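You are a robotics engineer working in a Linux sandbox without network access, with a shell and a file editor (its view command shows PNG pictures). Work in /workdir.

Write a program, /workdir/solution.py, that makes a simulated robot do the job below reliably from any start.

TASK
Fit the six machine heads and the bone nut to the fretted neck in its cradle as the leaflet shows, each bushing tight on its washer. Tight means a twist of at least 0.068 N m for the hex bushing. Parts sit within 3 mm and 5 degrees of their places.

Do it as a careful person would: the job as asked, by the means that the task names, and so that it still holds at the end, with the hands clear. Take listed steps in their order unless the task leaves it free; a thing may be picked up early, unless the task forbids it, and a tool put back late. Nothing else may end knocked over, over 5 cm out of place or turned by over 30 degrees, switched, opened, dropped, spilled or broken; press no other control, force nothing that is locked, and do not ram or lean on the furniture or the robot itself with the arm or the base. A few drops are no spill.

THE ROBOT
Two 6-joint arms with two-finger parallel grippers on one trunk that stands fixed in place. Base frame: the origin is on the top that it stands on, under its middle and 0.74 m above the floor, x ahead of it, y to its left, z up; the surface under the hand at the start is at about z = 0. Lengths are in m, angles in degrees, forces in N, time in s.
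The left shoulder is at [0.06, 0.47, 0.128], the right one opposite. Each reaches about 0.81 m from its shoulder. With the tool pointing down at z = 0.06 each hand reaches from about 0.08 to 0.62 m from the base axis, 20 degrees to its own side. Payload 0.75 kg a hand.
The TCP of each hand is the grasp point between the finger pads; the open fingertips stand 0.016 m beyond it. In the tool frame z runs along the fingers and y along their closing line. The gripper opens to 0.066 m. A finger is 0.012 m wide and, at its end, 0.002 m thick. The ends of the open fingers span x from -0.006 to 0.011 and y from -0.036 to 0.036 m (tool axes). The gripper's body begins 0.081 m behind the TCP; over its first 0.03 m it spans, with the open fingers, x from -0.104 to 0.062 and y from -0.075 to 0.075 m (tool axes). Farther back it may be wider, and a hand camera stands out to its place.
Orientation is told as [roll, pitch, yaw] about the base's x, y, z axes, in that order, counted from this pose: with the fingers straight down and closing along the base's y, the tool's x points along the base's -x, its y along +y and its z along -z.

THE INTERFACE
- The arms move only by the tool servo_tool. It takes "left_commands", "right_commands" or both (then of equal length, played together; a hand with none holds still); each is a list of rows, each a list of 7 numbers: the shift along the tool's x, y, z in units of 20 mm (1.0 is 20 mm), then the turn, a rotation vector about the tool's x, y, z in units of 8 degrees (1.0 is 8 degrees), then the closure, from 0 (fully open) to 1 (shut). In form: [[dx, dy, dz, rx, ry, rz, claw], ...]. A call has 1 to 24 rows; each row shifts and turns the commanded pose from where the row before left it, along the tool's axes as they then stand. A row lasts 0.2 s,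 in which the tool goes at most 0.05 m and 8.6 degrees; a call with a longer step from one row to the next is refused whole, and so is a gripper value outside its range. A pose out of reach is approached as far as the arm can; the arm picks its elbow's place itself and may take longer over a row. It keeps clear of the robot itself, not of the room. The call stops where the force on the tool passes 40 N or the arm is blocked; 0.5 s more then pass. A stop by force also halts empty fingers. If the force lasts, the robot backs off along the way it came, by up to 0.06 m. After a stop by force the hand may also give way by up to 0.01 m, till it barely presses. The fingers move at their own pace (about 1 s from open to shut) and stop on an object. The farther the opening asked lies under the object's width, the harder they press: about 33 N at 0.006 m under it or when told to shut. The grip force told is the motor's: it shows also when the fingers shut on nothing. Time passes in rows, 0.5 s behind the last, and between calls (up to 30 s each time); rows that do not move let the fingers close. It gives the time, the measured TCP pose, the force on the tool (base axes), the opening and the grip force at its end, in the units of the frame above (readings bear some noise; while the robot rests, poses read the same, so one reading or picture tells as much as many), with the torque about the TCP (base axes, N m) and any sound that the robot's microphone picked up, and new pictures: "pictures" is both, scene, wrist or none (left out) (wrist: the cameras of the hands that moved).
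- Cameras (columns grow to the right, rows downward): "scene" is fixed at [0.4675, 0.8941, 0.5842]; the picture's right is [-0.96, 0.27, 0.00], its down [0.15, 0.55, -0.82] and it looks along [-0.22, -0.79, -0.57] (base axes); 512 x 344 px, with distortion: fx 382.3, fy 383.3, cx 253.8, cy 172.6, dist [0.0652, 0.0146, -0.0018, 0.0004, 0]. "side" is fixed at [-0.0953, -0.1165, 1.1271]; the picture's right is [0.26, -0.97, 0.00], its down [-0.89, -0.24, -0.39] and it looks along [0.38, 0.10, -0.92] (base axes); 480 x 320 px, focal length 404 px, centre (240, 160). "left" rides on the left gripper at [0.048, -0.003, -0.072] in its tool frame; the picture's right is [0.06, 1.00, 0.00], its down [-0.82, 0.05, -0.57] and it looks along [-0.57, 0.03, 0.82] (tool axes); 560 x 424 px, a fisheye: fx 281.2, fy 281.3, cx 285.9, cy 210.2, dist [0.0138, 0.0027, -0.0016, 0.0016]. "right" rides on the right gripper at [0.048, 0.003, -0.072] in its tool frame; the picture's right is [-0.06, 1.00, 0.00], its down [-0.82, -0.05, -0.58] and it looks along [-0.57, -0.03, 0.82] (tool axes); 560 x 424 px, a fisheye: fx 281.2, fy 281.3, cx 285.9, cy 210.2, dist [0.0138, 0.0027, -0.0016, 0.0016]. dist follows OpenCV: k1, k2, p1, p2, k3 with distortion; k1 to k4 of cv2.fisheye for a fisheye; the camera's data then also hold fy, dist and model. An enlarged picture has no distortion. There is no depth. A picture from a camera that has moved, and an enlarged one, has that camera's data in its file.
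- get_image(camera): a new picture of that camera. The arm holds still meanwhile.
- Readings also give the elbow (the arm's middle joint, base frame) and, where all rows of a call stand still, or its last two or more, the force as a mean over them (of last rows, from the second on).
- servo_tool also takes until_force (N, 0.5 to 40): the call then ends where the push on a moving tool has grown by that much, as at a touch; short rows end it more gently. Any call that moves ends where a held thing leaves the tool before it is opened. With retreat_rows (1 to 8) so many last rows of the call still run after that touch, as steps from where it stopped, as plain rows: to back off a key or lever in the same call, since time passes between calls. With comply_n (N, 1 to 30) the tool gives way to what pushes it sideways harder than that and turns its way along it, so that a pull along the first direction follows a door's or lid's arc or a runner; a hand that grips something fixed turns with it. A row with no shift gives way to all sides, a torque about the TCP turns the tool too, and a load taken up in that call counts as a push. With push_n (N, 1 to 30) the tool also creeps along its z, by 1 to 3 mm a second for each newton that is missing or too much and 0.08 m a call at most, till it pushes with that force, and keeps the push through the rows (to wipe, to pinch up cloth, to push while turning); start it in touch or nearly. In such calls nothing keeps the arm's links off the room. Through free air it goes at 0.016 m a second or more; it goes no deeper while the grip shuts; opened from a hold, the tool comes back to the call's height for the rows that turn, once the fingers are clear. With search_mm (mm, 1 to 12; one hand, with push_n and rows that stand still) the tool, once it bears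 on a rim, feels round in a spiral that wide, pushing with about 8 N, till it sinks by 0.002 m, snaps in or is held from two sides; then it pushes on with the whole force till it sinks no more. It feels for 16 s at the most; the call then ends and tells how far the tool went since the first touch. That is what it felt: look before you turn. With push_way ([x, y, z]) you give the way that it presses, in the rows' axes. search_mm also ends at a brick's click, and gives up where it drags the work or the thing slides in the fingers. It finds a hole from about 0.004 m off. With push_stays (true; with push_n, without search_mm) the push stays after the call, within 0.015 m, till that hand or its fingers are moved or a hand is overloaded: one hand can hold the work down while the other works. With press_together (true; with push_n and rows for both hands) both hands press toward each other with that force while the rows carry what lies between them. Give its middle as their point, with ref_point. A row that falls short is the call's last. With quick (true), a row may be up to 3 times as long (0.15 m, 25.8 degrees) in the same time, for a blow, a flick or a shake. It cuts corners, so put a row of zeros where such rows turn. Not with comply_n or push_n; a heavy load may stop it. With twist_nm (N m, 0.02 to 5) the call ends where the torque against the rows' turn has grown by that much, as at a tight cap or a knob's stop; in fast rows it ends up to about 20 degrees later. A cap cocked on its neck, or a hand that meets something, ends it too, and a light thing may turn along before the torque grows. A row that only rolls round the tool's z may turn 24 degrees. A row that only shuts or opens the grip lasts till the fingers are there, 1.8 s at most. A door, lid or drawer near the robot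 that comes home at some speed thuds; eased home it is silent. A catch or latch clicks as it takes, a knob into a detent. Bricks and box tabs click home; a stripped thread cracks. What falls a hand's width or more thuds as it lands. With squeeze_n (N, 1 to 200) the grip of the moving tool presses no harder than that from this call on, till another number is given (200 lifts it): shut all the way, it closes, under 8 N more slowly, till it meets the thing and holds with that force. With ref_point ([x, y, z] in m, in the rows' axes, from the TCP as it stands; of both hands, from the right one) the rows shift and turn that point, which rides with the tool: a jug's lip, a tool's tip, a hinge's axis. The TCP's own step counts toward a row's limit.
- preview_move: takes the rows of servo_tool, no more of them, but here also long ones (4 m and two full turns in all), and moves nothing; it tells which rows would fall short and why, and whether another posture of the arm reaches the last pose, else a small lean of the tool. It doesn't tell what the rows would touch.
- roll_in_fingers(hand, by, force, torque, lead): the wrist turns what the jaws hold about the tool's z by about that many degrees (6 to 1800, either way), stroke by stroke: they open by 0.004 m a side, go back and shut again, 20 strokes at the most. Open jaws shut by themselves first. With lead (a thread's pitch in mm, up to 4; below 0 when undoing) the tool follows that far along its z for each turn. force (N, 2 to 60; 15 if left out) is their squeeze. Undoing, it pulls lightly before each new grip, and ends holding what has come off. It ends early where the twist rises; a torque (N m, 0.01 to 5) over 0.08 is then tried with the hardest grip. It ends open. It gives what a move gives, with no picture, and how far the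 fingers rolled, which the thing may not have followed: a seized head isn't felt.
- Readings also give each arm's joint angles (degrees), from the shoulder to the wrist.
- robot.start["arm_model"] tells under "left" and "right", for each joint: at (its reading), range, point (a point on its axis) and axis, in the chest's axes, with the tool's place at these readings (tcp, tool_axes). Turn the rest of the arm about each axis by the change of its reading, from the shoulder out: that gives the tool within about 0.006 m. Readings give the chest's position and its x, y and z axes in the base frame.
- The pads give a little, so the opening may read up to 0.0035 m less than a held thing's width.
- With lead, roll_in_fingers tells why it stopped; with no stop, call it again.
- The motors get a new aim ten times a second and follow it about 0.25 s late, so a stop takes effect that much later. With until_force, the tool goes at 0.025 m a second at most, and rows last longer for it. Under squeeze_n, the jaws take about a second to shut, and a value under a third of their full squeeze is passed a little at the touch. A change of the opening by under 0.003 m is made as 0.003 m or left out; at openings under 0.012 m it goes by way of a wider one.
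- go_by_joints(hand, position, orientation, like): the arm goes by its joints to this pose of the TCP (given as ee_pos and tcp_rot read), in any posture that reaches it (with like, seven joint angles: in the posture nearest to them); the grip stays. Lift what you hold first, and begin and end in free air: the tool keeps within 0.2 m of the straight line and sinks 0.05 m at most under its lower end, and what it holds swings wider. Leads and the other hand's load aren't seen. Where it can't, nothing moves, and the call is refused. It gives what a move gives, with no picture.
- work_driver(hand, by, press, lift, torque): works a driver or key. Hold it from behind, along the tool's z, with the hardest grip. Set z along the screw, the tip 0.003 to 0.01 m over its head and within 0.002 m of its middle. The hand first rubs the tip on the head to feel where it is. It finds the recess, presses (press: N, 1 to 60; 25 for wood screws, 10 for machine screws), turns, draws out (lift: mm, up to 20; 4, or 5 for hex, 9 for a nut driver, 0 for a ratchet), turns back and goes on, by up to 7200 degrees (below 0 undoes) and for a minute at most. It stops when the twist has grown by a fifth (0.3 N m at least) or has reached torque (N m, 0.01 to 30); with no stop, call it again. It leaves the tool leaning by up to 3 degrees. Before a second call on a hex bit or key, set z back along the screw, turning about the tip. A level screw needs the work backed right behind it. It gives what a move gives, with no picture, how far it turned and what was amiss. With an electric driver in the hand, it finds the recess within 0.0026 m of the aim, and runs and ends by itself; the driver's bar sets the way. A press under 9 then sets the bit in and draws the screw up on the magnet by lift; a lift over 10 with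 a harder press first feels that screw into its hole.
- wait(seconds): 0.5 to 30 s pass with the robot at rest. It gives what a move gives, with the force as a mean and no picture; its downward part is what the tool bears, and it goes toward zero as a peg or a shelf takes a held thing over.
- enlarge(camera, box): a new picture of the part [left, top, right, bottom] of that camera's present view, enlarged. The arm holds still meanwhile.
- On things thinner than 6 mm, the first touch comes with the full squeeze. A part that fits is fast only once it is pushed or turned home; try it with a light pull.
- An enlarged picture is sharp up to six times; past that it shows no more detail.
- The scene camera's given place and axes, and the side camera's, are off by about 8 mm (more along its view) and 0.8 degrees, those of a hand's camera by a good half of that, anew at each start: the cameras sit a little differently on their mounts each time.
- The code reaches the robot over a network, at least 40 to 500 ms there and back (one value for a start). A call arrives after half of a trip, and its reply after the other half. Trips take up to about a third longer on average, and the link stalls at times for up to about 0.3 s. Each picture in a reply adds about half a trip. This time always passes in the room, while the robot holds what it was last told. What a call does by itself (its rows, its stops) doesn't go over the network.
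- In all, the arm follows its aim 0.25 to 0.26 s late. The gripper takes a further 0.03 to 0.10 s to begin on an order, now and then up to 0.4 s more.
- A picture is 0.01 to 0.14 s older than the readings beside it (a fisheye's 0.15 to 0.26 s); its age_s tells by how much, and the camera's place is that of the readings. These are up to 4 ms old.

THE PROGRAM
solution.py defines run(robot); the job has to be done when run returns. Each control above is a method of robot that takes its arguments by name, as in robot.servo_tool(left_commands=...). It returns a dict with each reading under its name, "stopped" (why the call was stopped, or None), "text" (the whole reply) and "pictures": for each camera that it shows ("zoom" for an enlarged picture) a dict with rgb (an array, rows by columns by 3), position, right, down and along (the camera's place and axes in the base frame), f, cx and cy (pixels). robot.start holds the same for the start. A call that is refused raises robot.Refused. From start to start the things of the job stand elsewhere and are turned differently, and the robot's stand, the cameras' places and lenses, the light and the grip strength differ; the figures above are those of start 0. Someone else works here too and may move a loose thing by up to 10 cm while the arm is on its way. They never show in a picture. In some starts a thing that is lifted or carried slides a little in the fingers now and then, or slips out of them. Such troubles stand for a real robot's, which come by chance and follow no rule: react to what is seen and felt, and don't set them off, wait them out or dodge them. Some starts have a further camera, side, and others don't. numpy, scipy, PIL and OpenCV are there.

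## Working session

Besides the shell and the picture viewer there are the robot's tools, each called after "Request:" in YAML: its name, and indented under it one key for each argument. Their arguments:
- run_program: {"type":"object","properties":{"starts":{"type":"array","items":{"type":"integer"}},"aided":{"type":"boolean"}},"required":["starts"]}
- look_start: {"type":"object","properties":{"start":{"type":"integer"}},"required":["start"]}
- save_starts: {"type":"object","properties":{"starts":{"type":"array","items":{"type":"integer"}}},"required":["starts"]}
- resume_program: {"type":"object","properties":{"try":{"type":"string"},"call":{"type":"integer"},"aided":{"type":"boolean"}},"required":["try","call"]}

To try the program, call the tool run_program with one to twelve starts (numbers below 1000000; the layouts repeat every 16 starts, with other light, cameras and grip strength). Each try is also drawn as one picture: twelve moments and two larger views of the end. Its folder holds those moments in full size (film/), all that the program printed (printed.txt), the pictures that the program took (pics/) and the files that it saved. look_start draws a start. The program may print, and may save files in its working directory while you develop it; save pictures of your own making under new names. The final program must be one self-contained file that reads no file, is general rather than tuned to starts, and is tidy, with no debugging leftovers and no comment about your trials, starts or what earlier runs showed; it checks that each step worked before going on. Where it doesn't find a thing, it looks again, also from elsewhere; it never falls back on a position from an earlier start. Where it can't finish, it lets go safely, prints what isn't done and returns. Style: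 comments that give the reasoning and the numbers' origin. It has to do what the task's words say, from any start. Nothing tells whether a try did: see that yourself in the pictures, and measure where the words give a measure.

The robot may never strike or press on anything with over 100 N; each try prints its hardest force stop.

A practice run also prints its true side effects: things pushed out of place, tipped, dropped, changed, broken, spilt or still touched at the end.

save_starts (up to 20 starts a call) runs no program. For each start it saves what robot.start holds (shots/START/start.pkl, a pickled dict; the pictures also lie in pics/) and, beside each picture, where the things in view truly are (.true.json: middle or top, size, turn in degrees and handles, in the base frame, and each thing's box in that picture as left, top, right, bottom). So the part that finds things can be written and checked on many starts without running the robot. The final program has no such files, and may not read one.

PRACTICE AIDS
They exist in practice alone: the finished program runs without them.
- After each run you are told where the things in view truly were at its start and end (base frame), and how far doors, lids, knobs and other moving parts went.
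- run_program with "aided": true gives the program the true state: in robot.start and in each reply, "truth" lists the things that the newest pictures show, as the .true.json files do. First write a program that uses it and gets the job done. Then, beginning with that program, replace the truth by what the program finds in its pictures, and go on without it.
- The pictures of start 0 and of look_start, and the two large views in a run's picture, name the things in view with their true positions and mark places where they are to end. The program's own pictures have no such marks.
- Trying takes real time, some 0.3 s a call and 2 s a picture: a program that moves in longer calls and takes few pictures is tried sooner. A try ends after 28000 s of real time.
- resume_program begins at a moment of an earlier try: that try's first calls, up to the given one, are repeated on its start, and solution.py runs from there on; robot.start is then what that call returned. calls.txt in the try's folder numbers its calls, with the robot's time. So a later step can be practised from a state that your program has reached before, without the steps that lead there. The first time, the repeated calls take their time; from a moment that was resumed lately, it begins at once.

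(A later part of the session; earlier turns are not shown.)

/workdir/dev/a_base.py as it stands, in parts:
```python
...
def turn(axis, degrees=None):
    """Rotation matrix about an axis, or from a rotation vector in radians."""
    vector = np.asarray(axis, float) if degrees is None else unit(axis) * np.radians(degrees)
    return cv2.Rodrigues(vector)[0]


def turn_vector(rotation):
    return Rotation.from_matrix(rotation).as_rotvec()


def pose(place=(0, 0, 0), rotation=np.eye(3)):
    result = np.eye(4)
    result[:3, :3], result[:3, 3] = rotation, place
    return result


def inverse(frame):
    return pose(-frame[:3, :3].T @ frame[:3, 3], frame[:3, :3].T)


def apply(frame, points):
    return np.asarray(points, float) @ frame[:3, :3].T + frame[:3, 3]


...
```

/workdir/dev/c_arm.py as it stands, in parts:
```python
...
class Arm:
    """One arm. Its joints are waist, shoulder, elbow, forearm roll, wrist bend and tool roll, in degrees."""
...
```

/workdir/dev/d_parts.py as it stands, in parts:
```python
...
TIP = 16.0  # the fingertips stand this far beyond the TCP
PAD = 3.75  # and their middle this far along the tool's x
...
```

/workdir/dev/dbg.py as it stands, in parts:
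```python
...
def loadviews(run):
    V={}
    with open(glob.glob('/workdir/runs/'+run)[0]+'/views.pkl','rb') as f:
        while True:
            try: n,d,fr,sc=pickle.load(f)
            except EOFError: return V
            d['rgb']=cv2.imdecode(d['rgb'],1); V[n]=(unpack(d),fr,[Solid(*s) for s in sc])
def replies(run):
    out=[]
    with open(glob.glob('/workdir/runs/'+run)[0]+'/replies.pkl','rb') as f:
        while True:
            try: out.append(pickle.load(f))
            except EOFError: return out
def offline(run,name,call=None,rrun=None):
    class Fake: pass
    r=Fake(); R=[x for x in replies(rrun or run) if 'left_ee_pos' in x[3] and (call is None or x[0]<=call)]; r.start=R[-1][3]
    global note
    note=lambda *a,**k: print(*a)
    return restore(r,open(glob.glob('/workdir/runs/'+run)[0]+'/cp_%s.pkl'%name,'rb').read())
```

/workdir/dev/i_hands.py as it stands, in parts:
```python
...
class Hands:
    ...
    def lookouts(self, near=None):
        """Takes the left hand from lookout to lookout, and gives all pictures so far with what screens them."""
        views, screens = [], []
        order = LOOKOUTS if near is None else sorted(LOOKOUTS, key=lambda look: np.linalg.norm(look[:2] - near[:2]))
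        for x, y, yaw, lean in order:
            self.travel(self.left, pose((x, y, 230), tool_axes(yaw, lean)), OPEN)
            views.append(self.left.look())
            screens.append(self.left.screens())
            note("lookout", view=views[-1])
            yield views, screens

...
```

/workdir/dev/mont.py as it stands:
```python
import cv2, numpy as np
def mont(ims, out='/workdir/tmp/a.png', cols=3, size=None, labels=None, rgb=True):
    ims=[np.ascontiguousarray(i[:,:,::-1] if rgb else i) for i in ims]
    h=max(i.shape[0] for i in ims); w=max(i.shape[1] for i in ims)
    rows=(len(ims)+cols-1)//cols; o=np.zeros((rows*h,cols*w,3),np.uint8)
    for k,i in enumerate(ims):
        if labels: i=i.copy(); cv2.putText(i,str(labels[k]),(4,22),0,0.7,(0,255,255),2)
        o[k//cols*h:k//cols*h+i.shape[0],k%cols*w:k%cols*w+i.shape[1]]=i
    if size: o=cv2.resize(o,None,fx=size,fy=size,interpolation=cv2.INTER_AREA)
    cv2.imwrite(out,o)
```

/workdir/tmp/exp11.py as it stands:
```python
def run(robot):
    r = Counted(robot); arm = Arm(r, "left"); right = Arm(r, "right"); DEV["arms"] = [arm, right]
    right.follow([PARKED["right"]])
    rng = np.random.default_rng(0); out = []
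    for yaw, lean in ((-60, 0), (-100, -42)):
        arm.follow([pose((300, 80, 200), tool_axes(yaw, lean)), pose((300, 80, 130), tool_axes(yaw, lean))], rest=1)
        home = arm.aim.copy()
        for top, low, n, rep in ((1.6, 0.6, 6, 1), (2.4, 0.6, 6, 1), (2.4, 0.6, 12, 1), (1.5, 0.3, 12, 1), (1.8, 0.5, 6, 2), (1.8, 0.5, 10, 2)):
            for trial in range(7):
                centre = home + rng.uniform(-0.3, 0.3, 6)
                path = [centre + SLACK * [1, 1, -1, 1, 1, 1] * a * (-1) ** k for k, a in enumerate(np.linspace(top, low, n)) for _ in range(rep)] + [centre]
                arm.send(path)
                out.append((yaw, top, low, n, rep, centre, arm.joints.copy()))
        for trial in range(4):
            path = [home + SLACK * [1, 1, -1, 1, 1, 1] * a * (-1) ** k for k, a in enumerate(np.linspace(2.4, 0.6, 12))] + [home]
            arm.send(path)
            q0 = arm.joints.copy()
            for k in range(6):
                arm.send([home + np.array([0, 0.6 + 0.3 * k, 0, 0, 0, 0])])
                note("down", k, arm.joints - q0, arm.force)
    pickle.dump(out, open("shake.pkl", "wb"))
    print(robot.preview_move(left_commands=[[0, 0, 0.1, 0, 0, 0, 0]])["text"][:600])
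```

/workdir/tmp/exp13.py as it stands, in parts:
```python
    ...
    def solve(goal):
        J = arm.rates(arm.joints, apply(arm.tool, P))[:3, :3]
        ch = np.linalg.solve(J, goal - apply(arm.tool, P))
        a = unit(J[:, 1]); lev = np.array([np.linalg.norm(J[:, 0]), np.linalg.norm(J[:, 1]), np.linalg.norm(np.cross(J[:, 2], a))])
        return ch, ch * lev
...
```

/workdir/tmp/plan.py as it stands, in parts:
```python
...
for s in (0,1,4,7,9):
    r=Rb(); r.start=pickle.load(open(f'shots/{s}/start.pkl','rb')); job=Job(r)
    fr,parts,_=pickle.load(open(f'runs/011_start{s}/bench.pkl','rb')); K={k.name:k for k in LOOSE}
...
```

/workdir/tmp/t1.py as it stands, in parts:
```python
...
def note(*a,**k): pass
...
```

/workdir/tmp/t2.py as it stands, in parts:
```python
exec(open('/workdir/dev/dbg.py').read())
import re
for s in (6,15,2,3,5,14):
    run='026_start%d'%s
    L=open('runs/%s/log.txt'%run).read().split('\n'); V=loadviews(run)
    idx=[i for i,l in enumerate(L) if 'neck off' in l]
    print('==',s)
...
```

```bash
cd /workdir; cat > tmp/t3.py <<'E'
exec(open('/workdir/dev/dbg.py').read())
import re
for s in (6,3):
    run='026_start%d'%s
    R=replies(run); V=loadviews(run)
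    class Rb: pass
    r=Rb(); r.start=pickle.load(open(f'shots/{s}/start.pkl','rb')); arms={k:Arm(r,k) for k in ('left','right')}
    print([k for k in R[1][3]], [k for k in R[2][3]])
    L=open('runs/%s/log.txt'%run).read().split('\n'); D=[]
    for l in L:
        if '#' in l and ' see ' in l:
            c=int(l[1:].split()[0]); n=int(l.split('#')[1]); v=V[n][0]
            last=[x for x in R if x[0]<=c and 'left_ee_pos' in x[3]][-1]
            best=None
            for k,a in arms.items():
                a.note(last[3]); t=v.told@inverse(a.eye); d=np.r_[apply(t,[PAD,0,TIP])-apply(a.read,[PAD,0,TIP]),np.degrees(turn_vector(t[:3,:3]@a.read[:3,:3].T))]
                if best is None or np.abs(d).max()<np.abs(best).max(): best=d
            D.append(best)
    D=np.array(D); print(np.percentile(np.abs(D),[50,75,90,99],axis=0)); print(D[20:34])
print(v.told)
E
python3 tmp/t3.py; cat runs/026_start6/pics/*zoom*.json | head -30
```

```text
['stopped', '1.42 times; it has an f, cx and cy of its own'] ['stopped', 't', 'left_ee_pos', 'left_tcp_rot', 'left_ft_force', 'left_mean force', 'left_ft_torque', 'left_grip_width', 'left_gripper_force', 'left_joint angles', 'left_elbow', 'right_ee_pos', 'right_tcp_rot', 'right_ft_force', 'right_mean force', 'right_ft_torque', 'right_grip_width', 'right_gripper_force', 'right_joint angles', 'right_elbow', "right joints allow a turn about the tool's z of", 'chest position', 'chest axes']
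[[0.13 0.38 0.43 0.05 0.05 0.03]
 [0.21 0.46 0.58 0.09 0.07 0.04]
 [0.31 0.57 0.99 0.12 0.1  0.05]
 [0.4  0.64 1.37 0.17 0.12 0.12]]
[[ 0.37  0.44  1.2   0.06  0.03 -0.04]
 [ 0.38  0.42  1.39  0.04  0.02 -0.04]
 [ 0.2   0.34  0.26  0.09 -0.07  0.01]
 [-0.02  0.13  0.6   0.08  0.02  0.02]
 [-0.18  0.47  0.21 -0.05  0.02 -0.06]
 [-0.19  0.58  0.11 -0.05  0.03 -0.07]
 [-0.09  0.43  0.26 -0.    0.05  0.01]
 [-0.08  0.4   0.37 -0.02  0.04  0.01]
 [ 0.21  0.22  0.49 -0.08  0.06 -0.04]
 [ 0.23  0.19  0.6  -0.1   0.05 -0.04]
 [-0.03  0.61  0.35 -0.02  0.12  0.03]
 [ 0.02  0.28  1.02 -0.1   0.08  0.03]
 [ 0.09  0.18  0.23  0.08  0.03 -0.01]
 [ 0.38  0.24  0.35  0.1  -0.02 -0.01]]
['stopped', '1.42 times; it has an f, cx and cy of its own'] ['stopped', 't', 'left_ee_pos', 'left_tcp_rot', 'left_ft_force', 'left_mean force', 'left_ft_torque', 'left_grip_width', 'left_gripper_force', 'left_joint angles', 'left_elbow', 'right_ee_pos', 'right_tcp_rot', 'right_ft_force', 'right_mean force', 'right_ft_torque', 'right_grip_width', 'right_gripper_force', 'right_joint angles', 'right_elbow', "right joints allow a turn about the tool's z of", 'chest position', 'chest axes']
[[0.16 0.2  0.24 0.04 0.07 0.03]
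 [0.3  0.28 0.41 0.08 0.1  0.05]
 [0.42 0.46 0.56 0.12 0.13 0.06]
 [0.65 0.77 1.13 0.16 0.16 0.07]]
[[ 0.46 -0.23  0.18 -0.03 -0.14 -0.02]
 [ 0.37 -0.31  0.43  0.02 -0.07 -0.02]
 [ 0.06 -0.36  0.03 -0.    0.02 -0.04]
 [ 0.04 -0.24 -0.17  0.01  0.03 -0.04]
 [-0.13 -0.06  0.28 -0.01  0.11 -0.01]
 [-0.1  -0.2   0.58 -0.04  0.09 -0.  ]
 [ 0.12 -0.02  0.34  0.03 -0.13 -0.07]
 [ 0.35 -0.31  0.19 -0.02 -0.13 -0.03]
 [ 0.43  0.04  0.02  0.1  -0.13 -0.06]
 [ 0.42  0.15 -0.09  0.11 -0.12 -0.07]
 [ 0.28 -0.15  0.17  0.02 -0.06  0.  ]
 [ 0.3  -0.19  0.5  -0.01 -0.08  0.  ]
 [ 0.39 -0.22  0.04 -0.01 -0.07 -0.06]
 [ 0.18 -0.23  0.65 -0.01 -0.12 -0.03]]
[[ -0.09   0.61   0.79 229.2 ]
 [  1.     0.07   0.06 -62.2 ]
 [ -0.02   0.79  -0.62 157.  ]
 [  0.     0.     0.     1.  ]]
{"position": [0.2759, 0.3173, 0.3594], "right": [-0.0581, 0.9983, 0.0062], "down": [0.8224, 0.0443, 0.5672], "along": [0.5659, 0.038, -0.8236], "f": 400.1, "cx": 279.5, "cy": 356.8, "age_s": 0.178}{"position": [0.2415, 0.0108, 0.2895], "right": [0.0577, 0.9982, -0.0102], "down": [0.8207, -0.0415, 0.57], "along": [0.5686, -0.0413, -0.8216], "f": 399.3, "cx": 281.9, "cy": 359.0, "age_s": 0.155}{"position": [0.2141, 0.1107, 0.2208], "right": [0.8994, 0.4371, 0.0047], "down": [0.3561, -0.7388, 0.5723], "along": [0.2537, -0.5131, -0.82], "f": 533.1, "cx": 313.5, "cy": 520.9, "age_s": 0.17}{"position": [0.1787, 0.2049, 0.148], "right": [0.8497, 0.5191, -0.0922], "down": [0.3389, -0.4038, 0.8497], "along": [0.4039, -0.7533, -0.5191], "f": 612.3, "cx": 288.0, "cy": 370.3, "age_s": 0.195}{"position": [0.2925, 0.093, 0.2164], "right": [0.7629, -0.6437, -0.0609], "down": [-0.4825, -0.6295, 0.609], "along": [-0.4304, -0.4352, -0.7908], "f": 517.0, "cx": 300.4, "cy": 517.5, "age_s": 0.169}{"position": [0.406, 0.1258, 0.1498],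 "right": [0.486, -0.8735, -0.0273], "down": [-0.3676, -0.2327, 0.9005], "along": [-0.7929, -0.4276, -0.4342], "f": 622.8, "cx": 308.0, "cy": 358.3, "age_s": 0.181}{"position": [0.1423, 0.2827, 0.2448], "right": [0.8685, 0.4918, -0.0608], "down": [0.438, -0.7044, 0.5584], "along": [0.2318, -0.5117, -0.8273], "f": 1041.0, "cx": 332.8, "cy": 8.8, "age_s": 0.171}{"position": [0.0841, 0.1023, 0.1224], "right": [0.0564, 0.9895, -0.1329], "down": [0.4651, 0.0917, 0.8805], "along": [0.8835, -0.1115, -0.455], "f": 614.1, "cx": 310.3, "cy": 338.2, "age_s": 0.182}{"position": [0.2267, 0.0124, 0.2249], "right": [-0.8541, 0.5136, 0.0819], "down": [0.4715, 0.6982, 0.5388], "along": [0.2194, 0.4988, -0.8385], "f": 524.7, "cx": 302.1, "cy": 523.7, "age_s": 0.194}{"position": [0.2445, 0.0814, 0.2338], "right": [0.874, 0.484, -0.0432], "down": [0.4804, -0.847, 0.2277], "along": [0.0736, -0.2198, -0.9727], "f": 600.6, "cx": 310.3, "cy": 381.1, "age_s": 0.174}{"position": [0.2448, 0.0146, 0.2165], "right": [-0.9117, 0.4108, -0.0098], "down": [0.3301, 0.7465, 0.5778], "along": [0.2446, 0.5235, -0.8162], "f": 639.6, "cx": 287.5, "cy": 615.0, "age_s": 0.178}{"position": [0.2449, 0.0146, 0.2163], "right": [-0.9116, 0.4108, -0.0098], "down": [0.3303, 0.7467, 0.5773], "along": [0.2445, 0.5231, -0.8165], "f": 639.6, "cx": 287.5, "cy": 615.0, "age_s": 0.166}{"position": [0.2449, 0.0147, 0.2161], "right": [-0.9116, 0.4109, -0.0098], "down": [0.3305, 0.7469, 0.5769], "along": [0.2443, 0.5227, -0.8168], "f": 525.4, "cx": 279.6, "cy": 520.4, "age_s": 0.154}{"position": [0.4685, -0.1268, 0.2147], "right": [-0.7126, -0.7013, 0.0176], "down": [-0.6602, 0.679, 0.3211], "along": [-0.237, 0.2172, -0.9469], "f": 847.7, "cx": 237.6, "cy": -260.2, "age_s": 0.17}{"position": [0.3412, -0.0745, 0.1418], "right":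 [-0.857, -0.5154, 0.0085], "down": [-0.2472, 0.4255, 0.8705], "along": [-0.4524, 0.7438, -0.4921], "f": 611.1, "cx": 271.1, "cy": 351.3, "age_s": 0.164}{"position": [0.2929, 0.0603, 0.2197], "right": [0.073, -0.997, -0.0244], "down": [-0.8197, -0.0739, 0.5681], "along": [-0.5683, -0.0215, -0.8226], "f": 548.3, "cx": 267.8, "cy": 536.1, "age_s": 0.155}{"position": [0.2287, -0.005, 0.2073], "right": [-0.9021, 0.4314, 0.0019], "down": [0.3902, 0.814, 0.4302], "along": [0.1841, 0.3889, -0.9027], "f": 591.4, "cx": 260.2, "cy": 368.9, "age_s": 0.181}{"position": [0.3597, 0.1266, 0.3134], "right": [-0.054, 0.9985, -0.0137], "down": [0.8933, 0.0545, 0.4462], "along": [0.4462, 0.0119, -0.8949], "f": 728.5, "cx": -523.5, "cy": 811.3, "age_s": 0.169}{"position": [0.3597, 0.1266, 0.3136], "right": [-0.054, 0.9985, -0.0141], "down": [0.8931, 0.0547, 0.4466], "along": [0.4466, 0.0116, -0.8947], "f": 745.6, "cx": -582.6, "cy": 756.1, "age_s": 0.188}{"position": [0.3595, 0.1263, 0.3138], "right": [-0.0589, 0.9982, -0.0138], "down": [0.8929, 0.0588, 0.4465], "along": [0.4465, 0.014, -0.8947], "f": 1544.6, "cx": -693.6, "cy": 1173.8, "age_s": 0.186}{"position": [0.3595, 0.1263, 0.3139], "right": [-0.0589, 0.9982, -0.0139], "down": [0.8928, 0.0588, 0.4466], "along": [0.4466, 0.0139, -0.8946], "f": 2089.1, "cx": -362.3, "cy": 19.3, "age_s": 0.192}{"position": [0.3595, 0.1263, 0.3139], "right": [-0.0589, 0.9982, -0.0139], "down": [0.8928, 0.0589, 0.4466], "along": [0.4467, 0.0139, -0.8946], "f": 1716.7, "cx": -155.0, "cy": 1401.3, "age_s": 0.175}{"position": [0.1634, 0.0813, 0.3131], "right": [0.4358, 0.9, -0.0057], "down": [0.8387, -0.4039, 0.3654], "along": [0.3265, -0.164, -0.9309], "f": 1817.9, "cx": 58.1, "cy": -392.6, "age_s": 0.173}{"position": [0.1634, 0.0814, 0.3132], "right": [0.4358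, 0.9001, -0.0059], "down": [0.8388, -0.4037, 0.3654], "along": [0.3265, -0.1642, -0.9309], "f": 969.7, "cx": -44.9, "cy": 964.3, "age_s": 0.171}{"position": [0.1633, 0.0815, 0.3133], "right": [0.4357, 0.9001, -0.006], "down": [0.8388, -0.4036, 0.3655], "along": [0.3265, -0.1643, -0.9308], "f": 1054.3, "cx": 303.3, "cy": 981.3, "age_s": 0.172}{"position": [0.1633, 0.0817, 0.3133], "right": [0.4357, 0.9001, -0.0062], "down": [0.8388, -0.4035, 0.3656], "along": [0.3266, -0.1645, -0.9308], "f": 742.1, "cx": -552.1, "cy": 802.5, "age_s": 0.184}{"position": [0.1633, 0.0817, 0.3134], "right": [0.4357, 0.9001, -0.0064], "down": [0.8388, -0.4034, 0.3657], "along": [0.3266, -0.1647, -0.9308], "f": 966.7, "cx": -683.2, "cy": 1198.2, "age_s": 0.2}{"position": [0.1632, 0.0818, 0.3134], "right": [0.4356, 0.9001, -0.0064], "down": [0.8388, -0.4034, 0.3658], "along": [0.3266, -0.1648, -0.9307], "f": 1738.4, "cx": -344.6, "cy": 1315.7, "age_s": 0.176}{"position": [0.1912, 0.3434, 0.3148], "right": [0.2578, 0.9649, -0.0514], "down": [0.8995, -0.2202, 0.3774], "along": [0.3528, -0.1435, -0.9246], "f": 986.8, "cx": 559.1, "cy": 966.9, "age_s": 0.2}{"position": [0.1912, 0.3434, 0.3147], "right": [0.2577, 0.9649, -0.0513], "down": [0.8995, -0.2202, 0.3773], "along": [0.3528, -0.1433, -0.9247], "f": 937.3, "cx": 953.7, "cy": 858.3, "age_s": 0.175}{"position": [0.1911, 0.3435, 0.3146], "right": [0.2576, 0.9649, -0.0513], "down": [0.8996, -0.2201, 0.3773], "along": [0.3527, -0.1432, -0.9247], "f": 893.8, "cx": 879.8, "cy": 931.8, "age_s": 0.187}{"position": [0.191, 0.3436, 0.3146], "right": [0.2575, 0.965, -0.0512], "down": [0.8996, -0.22, 0.3773], "along": [0.3527, -0.1432, -0.9247], "f": 847.1, "cx": -315.0, "cy": 957.8, "age_s": 0.182}{"position": [0.191, 0.3436, 0.3145], "right": [0.2574, 0.965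, -0.0512], "down": [0.8996, -0.2199, 0.3773], "along": [0.3528, -0.1431, -0.9247], "f": 2089.1, "cx": 409.4, "cy": -576.8, "age_s": 0.171}{"position": [0.3639, 0.4062, 0.3108], "right": [-0.0765, 0.9958, -0.0495], "down": [0.9267, 0.0893, 0.365], "along": [0.3679, -0.0179, -0.9296], "f": 1726.3, "cx": 733.9, "cy": -284.9, "age_s": 0.202}{"position": [0.2602, 0.5084, 0.31], "right": [-0.4197, 0.9056, -0.062], "down": [0.8269, 0.4096, 0.3853], "along": [0.3743, 0.1104, -0.9207], "f": 1020.3, "cx": 111.3, "cy": 972.4, "age_s": 0.197}{"position": [0.1737, 0.3006, 0.3059], "right": [0.9654, -0.2577, -0.0391], "down": [-0.2179, -0.8801, 0.4218], "along": [-0.1432, -0.3987, -0.9059], "f": 1165.0, "cx": 625.4, "cy": 791.6, "age_s": 0.199}{"position": [0.1736, 0.3007, 0.3058], "right": [0.9654, -0.2578, -0.0394], "down": [-0.2179, -0.8804, 0.4213], "along": [-0.1433, -0.3982, -0.9061], "f": 1139.2, "cx": 754.4, "cy": 796.8, "age_s": 0.187}{"position": [0.2947, 0.3373, 0.1324], "right": [-0.6934, 0.7206, 0.0082], "down": [0.6254, 0.5962, 0.5033], "along": [0.3578, 0.354, -0.8641], "f": 825.5, "cx": 200.8, "cy": 360.8, "age_s": 0.187}{"position": [0.2933, 0.3468, 0.1348], "right": [-0.6877, 0.7259, 0.0077], "down": [0.621, 0.5828, 0.5241], "along": [0.3761, 0.3652, -0.8516], "f": 705.5, "cx": 237.0, "cy": 312.2, "age_s": 0.196}{"position": [0.2723, -0.0022, 0.1357], "right": [-0.4394, -0.8983, 0.0033], "down": [-0.6894, 0.3396, 0.6398], "along": [-0.5759, 0.2789, -0.7685], "f": 704.7, "cx": 238.6, "cy": 310.7, "age_s": 0.183}{"position": [0.2722, -0.0021, 0.1356], "right": [-0.4394, -0.8983, 0.0032], "down": [-0.6893, 0.3395, 0.64], "along": [-0.5759, 0.279, -0.7684], "f": 215.5, "cx": 461.8, "cy": 461.8, "age_s": 0.172}{"position": [0.2746, -0.0029, 0.1466], "right": [-0.4424, -0.8968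, 0.005], "down": [-0.6944, 0.3461, 0.6308], "along": [-0.5674, 0.2756, -0.7759], "f": 828.9, "cx": 220.5, "cy": 401.5, "age_s": 0.173}{"position": [0.2746, -0.0029, 0.1468], "right": [-0.4424, -0.8968, 0.0052], "down": [-0.6945, 0.3463, 0.6306], "along": [-0.5673, 0.2754, -0.7761], "f": 314.6, "cx": 480.2, "cy": 422.3, "age_s": 0.196}{"position": [0.0527, 0.134, 0.1313], "right": [-0.1101, 0.9934, 0.0335], "down": [0.8418, 0.0753, 0.5346], "along": [0.5285, 0.0871, -0.8444], "f": 727.2, "cx": 373.8, "cy": 477.5, "age_s": 0.193}{"position": [0.0505, 0.1351, 0.1337], "right": [-0.099, 0.9943, 0.0394], "down": [0.8269, 0.0602, 0.559], "along": [0.5535, 0.088, -0.8282], "f": 653.8, "cx": 385.0, "cy": 365.8, "age_s": 0.193}{"position": [0.2507, -0.0256, 0.1488], "right": [-0.8886, 0.4544, 0.0621], "down": [0.4025, 0.7077, 0.5806], "along": [0.2199, 0.5409, -0.8117], "f": 653.8, "cx": 385.0, "cy": 365.8, "age_s": 0.193}{"position": [0.2507, -0.0256, 0.1486], "right": [-0.8886, 0.4544, 0.0623], "down": [0.4025, 0.7076, 0.5808], "along": [0.2198, 0.5411, -0.8117], "f": 402.3, "cx": 123.2, "cy": 343.7, "age_s": 0.169}{"position": [0.2625, -0.0265, 0.1429], "right": [-0.8926, 0.4477, 0.0533], "down": [0.3913, 0.7104, 0.5851], "along": [0.2241, 0.5431, -0.8092], "f": 653.8, "cx": 385.0, "cy": 365.8, "age_s": 0.172}{"position": [0.2625, -0.0265, 0.143], "right": [-0.8926, 0.4477, 0.0531], "down": [0.3912, 0.7105, 0.585], "along": [0.2242, 0.5429, -0.8093], "f": 356.3, "cx": 72.6, "cy": 350.2, "age_s": 0.171}{"position": [0.254, -0.0245, 0.14], "right": [-0.8863, 0.4587, 0.0637], "down": [0.393, 0.6724, 0.6274], "along": [0.245, 0.581, -0.7762], "f": 694.8, "cx": 382.1, "cy": 475.2, "age_s": 0.189}{"position": [0.254, -0.0245, 0.1402], "right": [-0.8863, 0.4587, 0.0634], "down": [0.3929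, 0.6726, 0.6272], "along": [0.2451, 0.5808, -0.7763], "f": 350.9, "cx": 106.2, "cy": 368.3, "age_s": 0.175}{"position": [0.2667, 0.2709, 0.1336], "right": [-0.9613, -0.2688, 0.0596], "down": [-0.1893, 0.8027, 0.5655], "along": [-0.1999, 0.5323, -0.8226], "f": 830.0, "cx": 242.7, "cy": 423.5, "age_s": 0.187}{"position": [0.2627, 0.2697, 0.1332], "right": [-0.9664, -0.2505, 0.0582], "down": [-0.1761, 0.8096, 0.5599], "along": [-0.1874, 0.5308, -0.8266], "f": 717.9, "cx": 267.2, "cy": 301.6, "age_s": 0.175}{"position": [0.2782, 0.0481, 0.1381], "right": [-0.18, -0.9835, -0.0171], "down": [-0.7612, 0.1283, 0.6357], "along": [-0.623, 0.1274, -0.7718], "f": 720.8, "cx": 268.8, "cy": 301.7, "age_s": 0.2}{"position": [0.2782, 0.0481, 0.138], "right": [-0.18, -0.9835, -0.0173], "down": [-0.7611, 0.1282, 0.6358], "along": [-0.623, 0.1276, -0.7717], "f": 377.4, "cx": 286.7, "cy": 407.7, "age_s": 0.2}{"position": [0.2799, 0.0464, 0.1426], "right": [-0.1803, -0.9836, 0.0012], "down": [-0.7327, 0.1351, 0.667], "along": [-0.6562, 0.1194, -0.745], "f": 736.7, "cx": 268.6, "cy": 317.6, "age_s": 0.188}{"position": [0.2799, 0.0464, 0.1429], "right": [-0.1803, -0.9836, 0.0017], "down": [-0.7329, 0.1356, 0.6667], "along": [-0.656, 0.119, -0.7453], "f": 376.8, "cx": 300.9, "cy": 409.1, "age_s": 0.197}{"position": [0.2811, 0.0474, 0.1438], "right": [-0.1729, -0.9849, -0.0147], "down": [-0.7248, 0.1171, 0.6789], "along": [-0.6669, 0.128, -0.7341], "f": 832.2, "cx": 249.7, "cy": 418.2, "age_s": 0.19}{"position": [0.2811, 0.0474, 0.144], "right": [-0.1729, -0.9849, -0.0144], "down": [-0.7249, 0.1173, 0.6787], "along": [-0.6668, 0.1278, -0.7342], "f": 377.5, "cx": 284.4, "cy": 407.5, "age_s": 0.189}{"position": [0.113, 0.1473, 0.1331], "right": [-0.8784, 0.4747, 0.0558], "down": [0.421, 0.7132, 0.5606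], "along": [0.2263, 0.5159, -0.8262], "f": 773.7, "cx": 166.8, "cy": 457.3, "age_s": 0.179}{"position": [0.1111, 0.1467, 0.1352], "right": [-0.8845, 0.4622, 0.0641], "down": [0.4157, 0.7179, 0.5585], "along": [0.2121, 0.5206, -0.8271], "f": 667.7, "cx": 176.0, "cy": 353.5, "age_s": 0.185}{"position": [0.2571, 0.096, 0.147], "right": [0.9331, 0.3528, -0.0694], "down": [0.3314, -0.7687, 0.5471], "along": [0.1397, -0.5335, -0.8342], "f": 666.2, "cx": 177.9, "cy": 351.8, "age_s": 0.17}{"position": [0.2571, 0.0961, 0.1469], "right": [0.9331, 0.3528, -0.0695], "down": [0.3314, -0.7688, 0.547], "along": [0.1396, -0.5334, -0.8343], "f": 364.5, "cx": 373.1, "cy": 415.2, "age_s": 0.179}{"position": [0.2585, 0.0964, 0.1477], "right": [0.9352, 0.3451, -0.079], "down": [0.3287, -0.7637, 0.5556], "along": [0.1314, -0.5456, -0.8277], "f": 666.2, "cx": 177.9, "cy": 351.8, "age_s": 0.172}{"position": [0.2585, 0.0964, 0.1478], "right": [0.9352, 0.3451, -0.079], "down": [0.3286, -0.7635, 0.5559], "along": [0.1315, -0.5459, -0.8275], "f": 364.5, "cx": 373.1, "cy": 415.2, "age_s": 0.181}{"position": [0.2594, 0.0955, 0.148], "right": [0.9356, 0.3441, -0.0781], "down": [0.327, -0.7625, 0.5582], "along": [0.1325, -0.5478, -0.826], "f": 666.2, "cx": 177.9, "cy": 351.8, "age_s": 0.177}{"position": [0.2594, 0.0955, 0.1481], "right": [0.9357, 0.3441, -0.078], "down": [0.3269, -0.7624, 0.5585], "along": [0.1327, -0.5481, -0.8258], "f": 363.8, "cx": 375.3, "cy": 415.2, "age_s": 0.176}{"position": [0.2589, 0.096, 0.1536], "right": [0.9333, 0.3503, -0.0785], "down": [0.3328, -0.762, 0.5555], "along": [0.1348, -0.5446, -0.8277], "f": 811.4, "cx": 171.4, "cy": 468.4, "age_s": 0.179}{"position": [0.2589, 0.0958, 0.1542], "right": [0.9334, 0.3501, -0.0784], "down": [0.3323, -0.7613, 0.5568], "along": [0.1353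, -0.5458, -0.8269], "f": 364.5, "cx": 373.1, "cy": 415.2, "age_s": 0.189}{"position": [0.6017, 0.3042, 0.1312], "right": [-0.9962, 0.0618, 0.0607], "down": [0.0839, 0.8624, 0.4993], "along": [-0.0215, 0.5025, -0.8643], "f": 684.3, "cx": 412.6, "cy": 478.3, "age_s": 0.196}{"position": [0.6081, 0.2995, 0.1372], "right": [-0.9975, 0.0464, 0.0524], "down": [0.0659, 0.8741, 0.4813], "along": [-0.0234, 0.4835, -0.875], "f": 612.6, "cx": 391.1, "cy": 409.8, "age_s": 0.175}{"position": [0.2286, 0.1328, 0.1513], "right": [0.9926, 0.0969, -0.0735], "down": [0.1215, -0.8271, 0.5488], "along": [-0.0076, -0.5536, -0.8328], "f": 621.9, "cx": 392.3, "cy": 412.3, "age_s": 0.183}{"position": [0.2286, 0.1329, 0.1513], "right": [0.9926, 0.097, -0.0736], "down": [0.1215, -0.8272, 0.5486], "along": [-0.0077, -0.5534, -0.8329], "f": 456.3, "cx": 190.9, "cy": 292.6, "age_s": 0.17}{"position": [0.2264, 0.1356, 0.1562], "right": [0.9783, 0.19, -0.0837], "down": [0.2057, -0.833, 0.5137], "along": [0.028, -0.5197, -0.8539], "f": 779.1, "cx": 376.8, "cy": 495.7, "age_s": 0.184}{"position": [0.2264, 0.1355, 0.1563], "right": [0.9783, 0.19, -0.0836], "down": [0.2057, -0.8328, 0.5139], "along": [0.0281, -0.52, -0.8537], "f": 492.4, "cx": 212.5, "cy": 256.4, "age_s": 0.194}{"position": [0.1139, 0.3238, 0.144], "right": [0.9911, -0.1271, -0.0413], "down": [-0.1061, -0.9359, 0.3359], "along": [-0.0813, -0.3284, -0.941], "f": 770.8, "cx": 399.6, "cy": 487.3, "age_s": 0.172}{"position": [0.1107, 0.3296, 0.141], "right": [0.9944, -0.1022, -0.0289], "down": [-0.0863, -0.9361, 0.3408], "along": [-0.062, -0.3364, -0.9397], "f": 626.9, "cx": 392.3, "cy": 398.6, "age_s": 0.191}{"position": [0.2814, 0.0741, 0.1539], "right": [-0.9904, -0.1054, 0.0894], "down": [-0.0663, 0.93, 0.3615], "along": [-0.1214, 0.3521,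 -0.9281], "f": 626.9, "cx": 392.3, "cy": 398.6, "age_s": 0.176}{"position": [0.2814, 0.0741, 0.1538], "right": [-0.9904, -0.1055, 0.0895], "down": [-0.0662, 0.9299, 0.3617], "along": [-0.1215, 0.3523, -0.928], "f": 352.0, "cx": 150.8, "cy": 417.2, "age_s": 0.185}{"position": [0.2788, 0.0716, 0.1585], "right": [-0.9911, -0.104, 0.0835], "down": [-0.0657, 0.9253, 0.3734], "along": [-0.1161, 0.3646, -0.9239], "f": 776.2, "cx": 399.9, "cy": 474.8, "age_s": 0.189}{"position": [0.2788, 0.0715, 0.1586], "right": [-0.9911, -0.1039, 0.0833], "down": [-0.0658, 0.9254, 0.3731], "along": [-0.1158, 0.3643, -0.924], "f": 357.9, "cx": 166.0, "cy": 416.3, "age_s": 0.185}{"position": [0.2193, 0.1671, 0.2667], "right": [0.9379, 0.3383, -0.0766], "down": [0.2789, -0.6039, 0.7467], "along": [0.2064, -0.7217, -0.6607], "f": 816.3, "cx": 300.0, "cy": 680.3, "age_s": 0.173}{"position": [0.2193, 0.1671, 0.2668], "right": [0.9379, 0.3382, -0.0766], "down": [0.2787, -0.6037, 0.7468], "along": [0.2064, -0.7219, -0.6605], "f": 675.0, "cx": -26.9, "cy": 540.8, "age_s": 0.175}{"position": [0.3526, -0.2731, 0.1361], "right": [-0.998, 0.0614, -0.0098], "down": [0.0442, 0.8109, 0.5835], "along": [0.0438, 0.582, -0.8121], "f": 602.4, "cx": 366.6, "cy": 458.9, "age_s": 0.171}{"position": [0.2188, 0.1672, 0.2684], "right": [0.9384, 0.3373, -0.0754], "down": [0.2764, -0.6014, 0.7496], "along": [0.2074, -0.7243, -0.6576], "f": 644.7, "cx": -23.3, "cy": 512.8, "age_s": 0.18}{"position": [0.2188, 0.1672, 0.2687], "right": [0.9384, 0.3371, -0.0752], "down": [0.276, -0.6009, 0.7501], "along": [0.2076, -0.7248, -0.657], "f": 543.4, "cx": -20.0, "cy": 386.9, "age_s": 0.201}{"position": [0.2188, 0.1672, 0.2693], "right": [0.9386, 0.3367, -0.0751], "down": [0.2754, -0.6002, 0.751], "along": [0.2078, -0.7256, -0.6561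], "f": 471.9, "cx": 300.0, "cy": 419.8, "age_s": 0.182}{"position": [0.2188, 0.1672, 0.2695], "right": [0.9386, 0.3366, -0.075], "down": [0.2751, -0.5999, 0.7513], "along": [0.2079, -0.7259, -0.6557], "f": 490.1, "cx": 315.1, "cy": 449.2, "age_s": 0.197}{"position": [0.2188, 0.1672, 0.2696], "right": [0.9387, 0.3365, -0.0749], "down": [0.2749, -0.5997, 0.7516], "along": [0.208, -0.7261, -0.6554], "f": 504.1, "cx": 319.8, "cy": 465.9, "age_s": 0.172}{"position": [0.2186, 0.1672, 0.2698], "right": [0.9387, 0.3365, -0.0747], "down": [0.2746, -0.599, 0.7522], "along": [0.2084, -0.7266, -0.6548], "f": 504.5, "cx": 305.1, "cy": 473.2, "age_s": 0.191}{"position": [0.2186, 0.1673, 0.27], "right": [0.9387, 0.3364, -0.0746], "down": [0.2744, -0.5988, 0.7524], "along": [0.2085, -0.7267, -0.6545], "f": 518.8, "cx": 316.6, "cy": 485.1, "age_s": 0.185}{"position": [0.2185, 0.1673, 0.2703], "right": [0.9388, 0.3362, -0.0744], "down": [0.2739, -0.5983, 0.753], "along": [0.2087, -0.7273, -0.6539], "f": 532.4, "cx": 307.5, "cy": 493.8, "age_s": 0.196}{"position": [0.2184, 0.1673, 0.2707], "right": [0.939, 0.3358, -0.0744], "down": [0.2736, -0.5983, 0.7531], "along": [0.2084, -0.7276, -0.6536], "f": 545.1, "cx": 307.9, "cy": 512.8, "age_s": 0.181}{"position": [0.2184, 0.1674, 0.2708], "right": [0.939, 0.3357, -0.0744], "down": [0.2735, -0.5981, 0.7533], "along": [0.2085, -0.7278, -0.6534], "f": 560.8, "cx": 308.6, "cy": 527.8, "age_s": 0.199}{"position": [0.2184, 0.1674, 0.2709], "right": [0.939, 0.3357, -0.0744], "down": [0.2734, -0.5978, 0.7535], "along": [0.2086, -0.728, -0.6531], "f": 565.9, "cx": 310.3, "cy": 539.0, "age_s": 0.184}{"position": [0.2106, 0.0699, 0.1634], "right": [-0.0897, 0.9959, 0.0088], "down": [0.8564, 0.0726, 0.5111], "along": [0.5084, 0.0534, -0.8595], "f": 377.4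, "cx": 274.8, "cy": 407.5, "age_s": 0.187}{"position": [0.1873, 0.16, 0.1604], "right": [0.802, 0.5943, -0.06], "down": [0.3748, -0.4225, 0.8252], "along": [0.465, -0.6843, -0.5616], "f": 594.0, "cx": 292.4, "cy": 431.7, "age_s": 0.189}{"position": [0.1873, 0.1601, 0.1604], "right": [0.802, 0.5942, -0.0599], "down": [0.3748, -0.4225, 0.8252], "along": [0.465, -0.6844, -0.5616], "f": 594.0, "cx": 292.4, "cy": 431.7, "age_s": 0.175}{"position": [0.2096, 0.0719, 0.1634], "right": [-0.083, 0.9965, 0.0109], "down": [0.8599, 0.0662, 0.5062], "along": [0.5036, 0.0513, -0.8623], "f": 377.5, "cx": 284.4, "cy": 407.5, "age_s": 0.188}{"position": [0.1926, 0.1598, 0.1607], "right": [0.8042, 0.5908, -0.0647], "down": [0.3748, -0.4195, 0.8268], "along": [0.4613, -0.6891, -0.5588], "f": 577.6, "cx": 310.5, "cy": 442.5, "age_s": 0.18}{"position": [0.1926, 0.1598, 0.1607], "right": [0.8043, 0.5907, -0.0647], "down": [0.3748, -0.4196, 0.8268], "along": [0.4613, -0.6892, -0.5588], "f": 577.6, "cx": 310.5, "cy": 442.5, "age_s": 0.193}{"position": [0.2088, 0.0708, 0.1626], "right": [-0.0871, 0.9962, 0.0076], "down": [0.8563, 0.0709, 0.5116], "along": [0.5091, 0.051, -0.8592], "f": 377.5, "cx": 277.1, "cy": 407.3, "age_s": 0.199}{"position": [0.1895, 0.1614, 0.1562], "right": [0.8041, 0.5914, -0.0616], "down": [0.3748, -0.4237, 0.8247], "along": [0.4616, -0.6862, -0.5623], "f": 582.5, "cx": 302.0, "cy": 413.2, "age_s": 0.186}{"position": [0.1895, 0.1615, 0.1562], "right": [0.8041, 0.5913, -0.0616], "down": [0.3748, -0.4237, 0.8247], "along": [0.4615, -0.6862, -0.5623], "f": 582.5, "cx": 302.0, "cy": 413.2, "age_s": 0.172}{"position": [0.2119, 0.0704, 0.1639], "right": [-0.0906, 0.9959, 0.0015], "down": [0.859, 0.0774, 0.5061], "along": [0.5039, 0.0472, -0.8625], "f": 377.4, "cx": 270.0, "cy":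 408.1, "age_s": 0.178}
```

```bash
cd /workdir
cat > tmp/t3.py <<'E'
exec(open('/workdir/dev/dbg.py').read())
for s in (6,3,2,15):
    run='026_start%d'%s
    R=[x for x in replies(run) if 'left_ee_pos' in x[3]]; V=loadviews(run)
    class Rb: pass
    r=Rb(); r.start=pickle.load(open(f'shots/{s}/start.pkl','rb')); a=Arm(r,'left')
    L=open('runs/%s/log.txt'%run).read().split('\n'); D=[]
    for i,l in enumerate(L):
        if 'neck off' in l:
            c=int(l[1:].split()[0]); v=V[int(L[i-1].split('#')[1])][0]
            t=v.told@inverse(a.eye); row=[]
            for x in ([x for x in R if x[0]<=c][-1],[x for x in R if x[0]>c][0]):
                a.note(x[3]); row+=list(apply(t,[PAD,0,TIP])-apply(a.read,[PAD,0,TIP]))
            D.append(row)
    print(s,np.mean(D,0),np.std(D,0),a.eye[:3,3],np.degrees(turn_vector(a.eye[:3,:3])))
    print(r.start['left_joint angles'], r.start['pictures']['left'].keys())
print(R[5][3])
E
python3 tmp/t3.py
```

```text
6 [-0.1   0.49  0.25 -0.1   0.51  0.05] [0.1  0.07 0.19 0.11 0.1  0.29] [ 47.32  -2.83 -71.31] [-28.08 -26.4   83.72]
[29.7, -9.5, 0.0, 89.3, 0.0, 100.9, 29.6] dict_keys(['position', 'right', 'down', 'along', 'f', 'cx', 'cy', 'fy', 'dist', 'model', 'age_s', 'rgb'])
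3 [ 0.2  -0.03  0.23  0.26 -0.01  0.09] [0.11 0.16 0.05 0.13 0.17 0.06] [ 47.47  -2.88 -71.45] [-28.1  -26.54  83.59]
[27.4, 0.0, 0.0, 83.0, 0.0, 97.8, 27.3] dict_keys(['position', 'right', 'down', 'along', 'f', 'cx', 'cy', 'fy', 'dist', 'model', 'age_s', 'rgb'])
2 [ 0.07  0.02 -0.25  0.03 -0.01 -0.29] [0.1  0.2  0.11 0.14 0.18 0.16] [ 47.71  -2.77 -71.85] [-28.07 -26.53  83.6 ]
[5.9, -1.9, 0.0, 79.6, -0.1, 103.2, 5.9] dict_keys(['position', 'right', 'down', 'along', 'f', 'cx', 'cy', 'fy', 'dist', 'model', 'age_s', 'rgb'])
15 [ 0.06  0.43 -0.1   0.06  0.44 -0.24] [0.25 0.18 0.17 0.26 0.19 0.12] [ 46.98  -2.77 -71.64] [-27.96 -26.41  83.66]
[-1.1, -14.2, 0.0, 87.4, -0.2, 107.6, -1.1] dict_keys(['position', 'right', 'down', 'along', 'f', 'cx', 'cy', 'fy', 'dist', 'model', 'age_s', 'rgb'])
{'stopped': None, 't': 13.1, 'left_ee_pos': [0.2536, 0.0956, 0.1477], 'left_tcp_rot': [0.1, 0.0, -63.2], 'left_ft_force': [3.4, -8.5, 0.7], 'left_mean force': [4.33, -9.14, 0.95], 'left_ft_torque': [0.15, 0.17, 0.03], 'left_grip_width': 0.066, 'left_gripper_force': 0.0, 'left_joint angles': [62.7, 13.4, 0.0, 87.8, -0.1, 78.8, -0.5], 'left_elbow': [0.118, 0.357, 0.406], 'right_ee_pos': [0.3276, -0.4693, 0.2282], 'right_tcp_rot': [0.1, 0.3, 0.0], 'right_ft_force': [4.0, -0.3, -0.2], 'right_mean force': [3.87, -0.02, 0.58], 'right_ft_torque': [-0.05, -0.13, 0.0], 'right_grip_width': 0.066, 'right_gripper_force': 0.2, 'right_joint angles': [0.1, -17.1, 0.0, 107.9, 0.1, 89.5, 0.0], 'right_elbow': [0.0289, -0.47, 0.4321], "left joints allow a turn about the tool's z of": [170.0, -170.0], 'chest position': [-0.0, -0.0, 0.1279], 'chest axes': [[1.0, 0.0, 0.0], [0.0, 1.0, 0.0], [0.0, 0.0, 1.0]]}
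```

```bash
cd /workdir; cat > tmp/t3.py <<'E'
exec(open('/workdir/dev/dbg.py').read())
class Rb: pass
E_={}
for side in ('left','right'):
    E=[]
    for s in range(16):
        r=Rb(); r.start=pickle.load(open(f'shots/{s}/start.pkl','rb')); a=Arm(r,side); E.append(np.r_[a.eye[:3,3],np.degrees(turn_vector(a.eye[:3,:3]))])
    print(side,np.mean(E,0),np.std(E,0)); m=np.mean(E,0); E_[side]=pose(m[:3],turn(np.radians(m[3:])))
for s in (6,3,2,15,5):
    run='026_start%d'%s
    R={x[0]:x for x in replies(run) if 'left_ee_pos' in x[3]}; V=loadviews(run)
    r=Rb(); r.start=pickle.load(open(f'shots/{s}/start.pkl','rb')); a=Arm(r,'left')
    L=open('runs/%s/log.txt'%run).read().split('\n'); A=[];B=[];T=[];W=[]
    for l in L:
        if '#' in l:
            c=int(l[1:].split()[0]); v=V[int(l.split('#')[1])][0]
            if c-1 in R and 'left_commands' in R[c-1][2]:
                a.note(R[c-1][3]); t=v.told@inverse(E_['left']); d=t[:3,3]-a.read[:3,3]
                if np.abs(d).max()<5: A.append(np.c_[np.eye(3),t[:3,:3]]); B.append(d); T.append(c); W.append(np.degrees(turn_vector(t[:3,:3]@a.read[:3,:3].T)))
    A=np.vstack(A); B=np.array(B); x=np.linalg.solve(A.T@A+np.diag([0,0,0,1,1,1]),A.T@B.ravel()); res=(B.ravel()-A@x).reshape(-1,3)
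    print(s,len(B),'mean',B.mean(0),'sd',B.std(0),'fit',x,'res',res.std(0),'rot',np.mean(W,0),np.std(W,0))
    print('   thirds',[b.mean(0) for b in np.array_split(B,4)])
E
python3 tmp/t3.py
```

```text
left [ 47.43  -2.82 -71.58 -28.08 -26.44  83.64] [0.24 0.21 0.15 0.07 0.07 0.07]
right [ 47.59   2.86 -72.33 -26.86 -28.54  90.22] [0.25 0.23 0.21 0.07 0.05 0.07]
6 62 mean [0.06 0.28 0.14] sd [0.17 0.17 0.22] fit [ 0.09  0.29  0.23  0.06 -0.03  0.1 ] res [0.16 0.15 0.22] rot [ 0.04  0.03 -0.05] [0.04 0.03 0.04]
   thirds [array([0.07, 0.3 , 0.1 ]), array([0.05, 0.25, 0.13]), array([0.06, 0.27, 0.25]), array([0.04, 0.28, 0.07])]
3 64 mean [ 0.1  -0.24  0.13] sd [0.16 0.14 0.22] fit [ 0.14 -0.25  0.15  0.09 -0.03  0.01] res [0.14 0.14 0.22] rot [-0.03 -0.03 -0.01] [0.03 0.04 0.03]
   thirds [array([ 0.11, -0.24,  0.04]), array([ 0.13, -0.24,  0.16]), array([ 0.1 , -0.22,  0.15]), array([ 0.06, -0.27,  0.17])]
2 64 mean [-0.09  0.19  0.06] sd [0.16 0.14 0.19] fit [-0.08  0.18  0.03  0.07 -0.   -0.03] res [0.14 0.13 0.19] rot [-0.01 -0.06  0.03] [0.03 0.03 0.03]
   thirds [array([-0.12,  0.2 ,  0.01]), array([-0.11,  0.23,  0.07]), array([-0.14,  0.15,  0.05]), array([0.  , 0.19, 0.13])]
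15 54 mean [0.03 0.1  0.12] sd [0.15 0.17 0.22] fit [ 0.07  0.11  0.19  0.04 -0.06  0.07] res [0.14 0.16 0.21] rot [-0.08  0.06 -0.06] [0.04 0.03 0.04]
   thirds [array([-0.04,  0.14,  0.13]), array([0.06, 0.09, 0.03]), array([0.08, 0.1 , 0.2 ]), array([0.03, 0.09, 0.12])]
5 111 mean [0.26 0.2  0.1 ] sd [0.16 0.17 0.18] fit [ 0.27  0.17  0.02  0.09 -0.   -0.06] res [0.16 0.16 0.18] rot [-0.   -0.05  0.03] [0.03 0.03 0.03]
   thirds [array([0.23, 0.14, 0.1 ]), array([0.34, 0.17, 0.09]), array([0.2 , 0.24, 0.04]), array([0.27, 0.26, 0.16])]
```

```bash
cd /workdir; sed -n '/CHECKPOINT washers/,$p' runs/026_start14/log.txt | cut -c1-250 | head -24; echo; sed -n '/CHECKPOINT neck/,/CHECKPOINT washers/p' runs/026_start2/log.txt | cut -c1-200
```

```text
[351 428] CHECKPOINT washers
[351 428] plan bushing [453.72 414.07   4.78] cost 1.02 direct 1.02 left grip 608
[354 438] see 0.93 237 moved [ 1.75  2.3  -1.03] [-1.57  1.02  0.07] sd [0.05 0.09 0.07] #106
[358 443] descend [-2.2 -2.2  1.7] [-0.1 -0.3  2.1] [-0.1 -0.3  2.1] -> [-0.07 -0.24 -0.04] 0.23
[359 444] gripped 10.10 32.70
[361 446] see 0.98 178 moved [-0.19  0.06  0.07] [-0.19  0.89  0.29] sd [0.07 0.11 0.04] #107
[361 446] in hand [ 0.15 -0.15 -0.19] [-0.21  0.43  0.63]
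[364 457] see 0.50 188 moved [ 0.53 -0.1  -0.56] [-1.67 10.12 -1.2 ] sd [0.06 0.05 0.21] #108
[364 457] MISHAP the bushing does not show in the fingers
[367 460] see 0.53 186 moved [ 0.27 -0.03  0.13] [-1.56 11.17 -5.5 ] sd [0.05 0.04 0.19] #109
[367 460] MISHAP the bushing does not show in the fingers
[370 462] see 0.50 184 moved [ 0.58 -0.19 -0.71] [-2.6   9.8  -5.45] sd [0.06 0.05 0.21] #110
[370 462] MISHAP the bushing does not show in the fingers
[373 465] see 0.54 181 moved [ 0.64 -0.09 -0.78] [-1.32  9.38 -0.41] sd [0.06 0.05 0.2 ] #111
[373 465] MISHAP the bushing does not show in the fingers
[374 467] FAILED the bushing does not show in the fingers

[304 366] CHECKPOINT neck
[304 366] plan washer [464.08 228.72  16.39] cost 0.01 direct 0.01 left grip 10
[306 369] see 0.91 301 moved [0.09 0.57 0.56] [-1.55 -1.65  0.55] sd [0.04 0.04 0.14] #97
[311 375] descend [-2.1 -1.9  4.6] [-0.6 -3.3  6.8] [-0.6 -0.9  5.4] -> [-0.54  0.3  -0.5 ] 0.94
[312 376] gripped 13.40 24.20
[314 378] see 0.87 324 moved [-0.25  0.72  0.45] [ 0.52 -0.25 -1.21] sd [0.04 0.04 0.11] #98
[314 378] in hand [-0.18 -0.25 -0.96] [ 1.13 -0.7  -1.73]
[316 382] see 0.60 269 moved [-1.04  0.2  -3.68] [  6.8  -10.44  -0.96] sd [0.1  0.01 0.19] #99
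[316 382] MISHAP the washer does not show in the fingers
[319 386] see 0.59 280 moved [-0.97  0.31 -3.31] [ 9.11 -8.93 -2.73] sd [0.09 0.01 0.17] #100
[319 386] MISHAP the washer does not show in the fingers
[322 389] see 0.56 295 moved [-0.75  0.49 -2.57] [11.52 -7.56  1.46] sd [0.09 0.01 0.17] #101
[322 389] MISHAP the washer does not show in the fingers
[325 392] see 0.82 324 moved [0.   0.01 0.03] [ 0.24  0.02 -0.34] sd [0.05 0.01 0.11] #102
[325 392] in hand [-0.17 -0.24 -0.99] [ 0.89 -0.68 -2.07]
[326 392] see 0.94 267 moved [0.02 0.26 0.44] [-0.38 -0.03  0.35] sd [0.05 0.06 0.12] #103
[331 398] descend [ 2.7 -0.3  2.2] -> [ 0.3  -0.33  5.41] 0.34
[336 402] sink 10.50 [-0.  -0.4 13.2  0.   2.2] [-0.6  0.4  7.4  0.  -0.1] [-0.3 -0.2  4.7  0.3  2.1] [-0.1 -0.   3.9  2.5  2.7] [-0.9  0.7 -0.1  1.4  1.1]
[339 404] see 0.94 282 moved [ 0.32 -0.28  2.04] [-0.47 -0.27  0.34] sd [0.05 0.06 0.11] #104
[340 404] ON POST washer 0.83 [-0.33  0.56 13.8 ] [ 0.52 -0.91  4.7 ] #105
[340 404] CHECKPOINT washers
```

```bash
cd /workdir; cat > tmp/t4.py <<'E'
exec(open('/workdir/dev/dbg.py').read())
ims=[cv2.imread('runs/026_start%d/n%03d.jpg'%(s,n)) for s,n in ((14,107),(14,108),(14,111),(2,98),(2,99),(2,102))]
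cv2.imwrite('tmp/a.png',np.vstack([np.hstack([cv2.resize(i,(480,480)) for i in ims[k:k+3]]) for k in (0,3)]))
E
python3 tmp/t4.py
```

```text
(no output)
```

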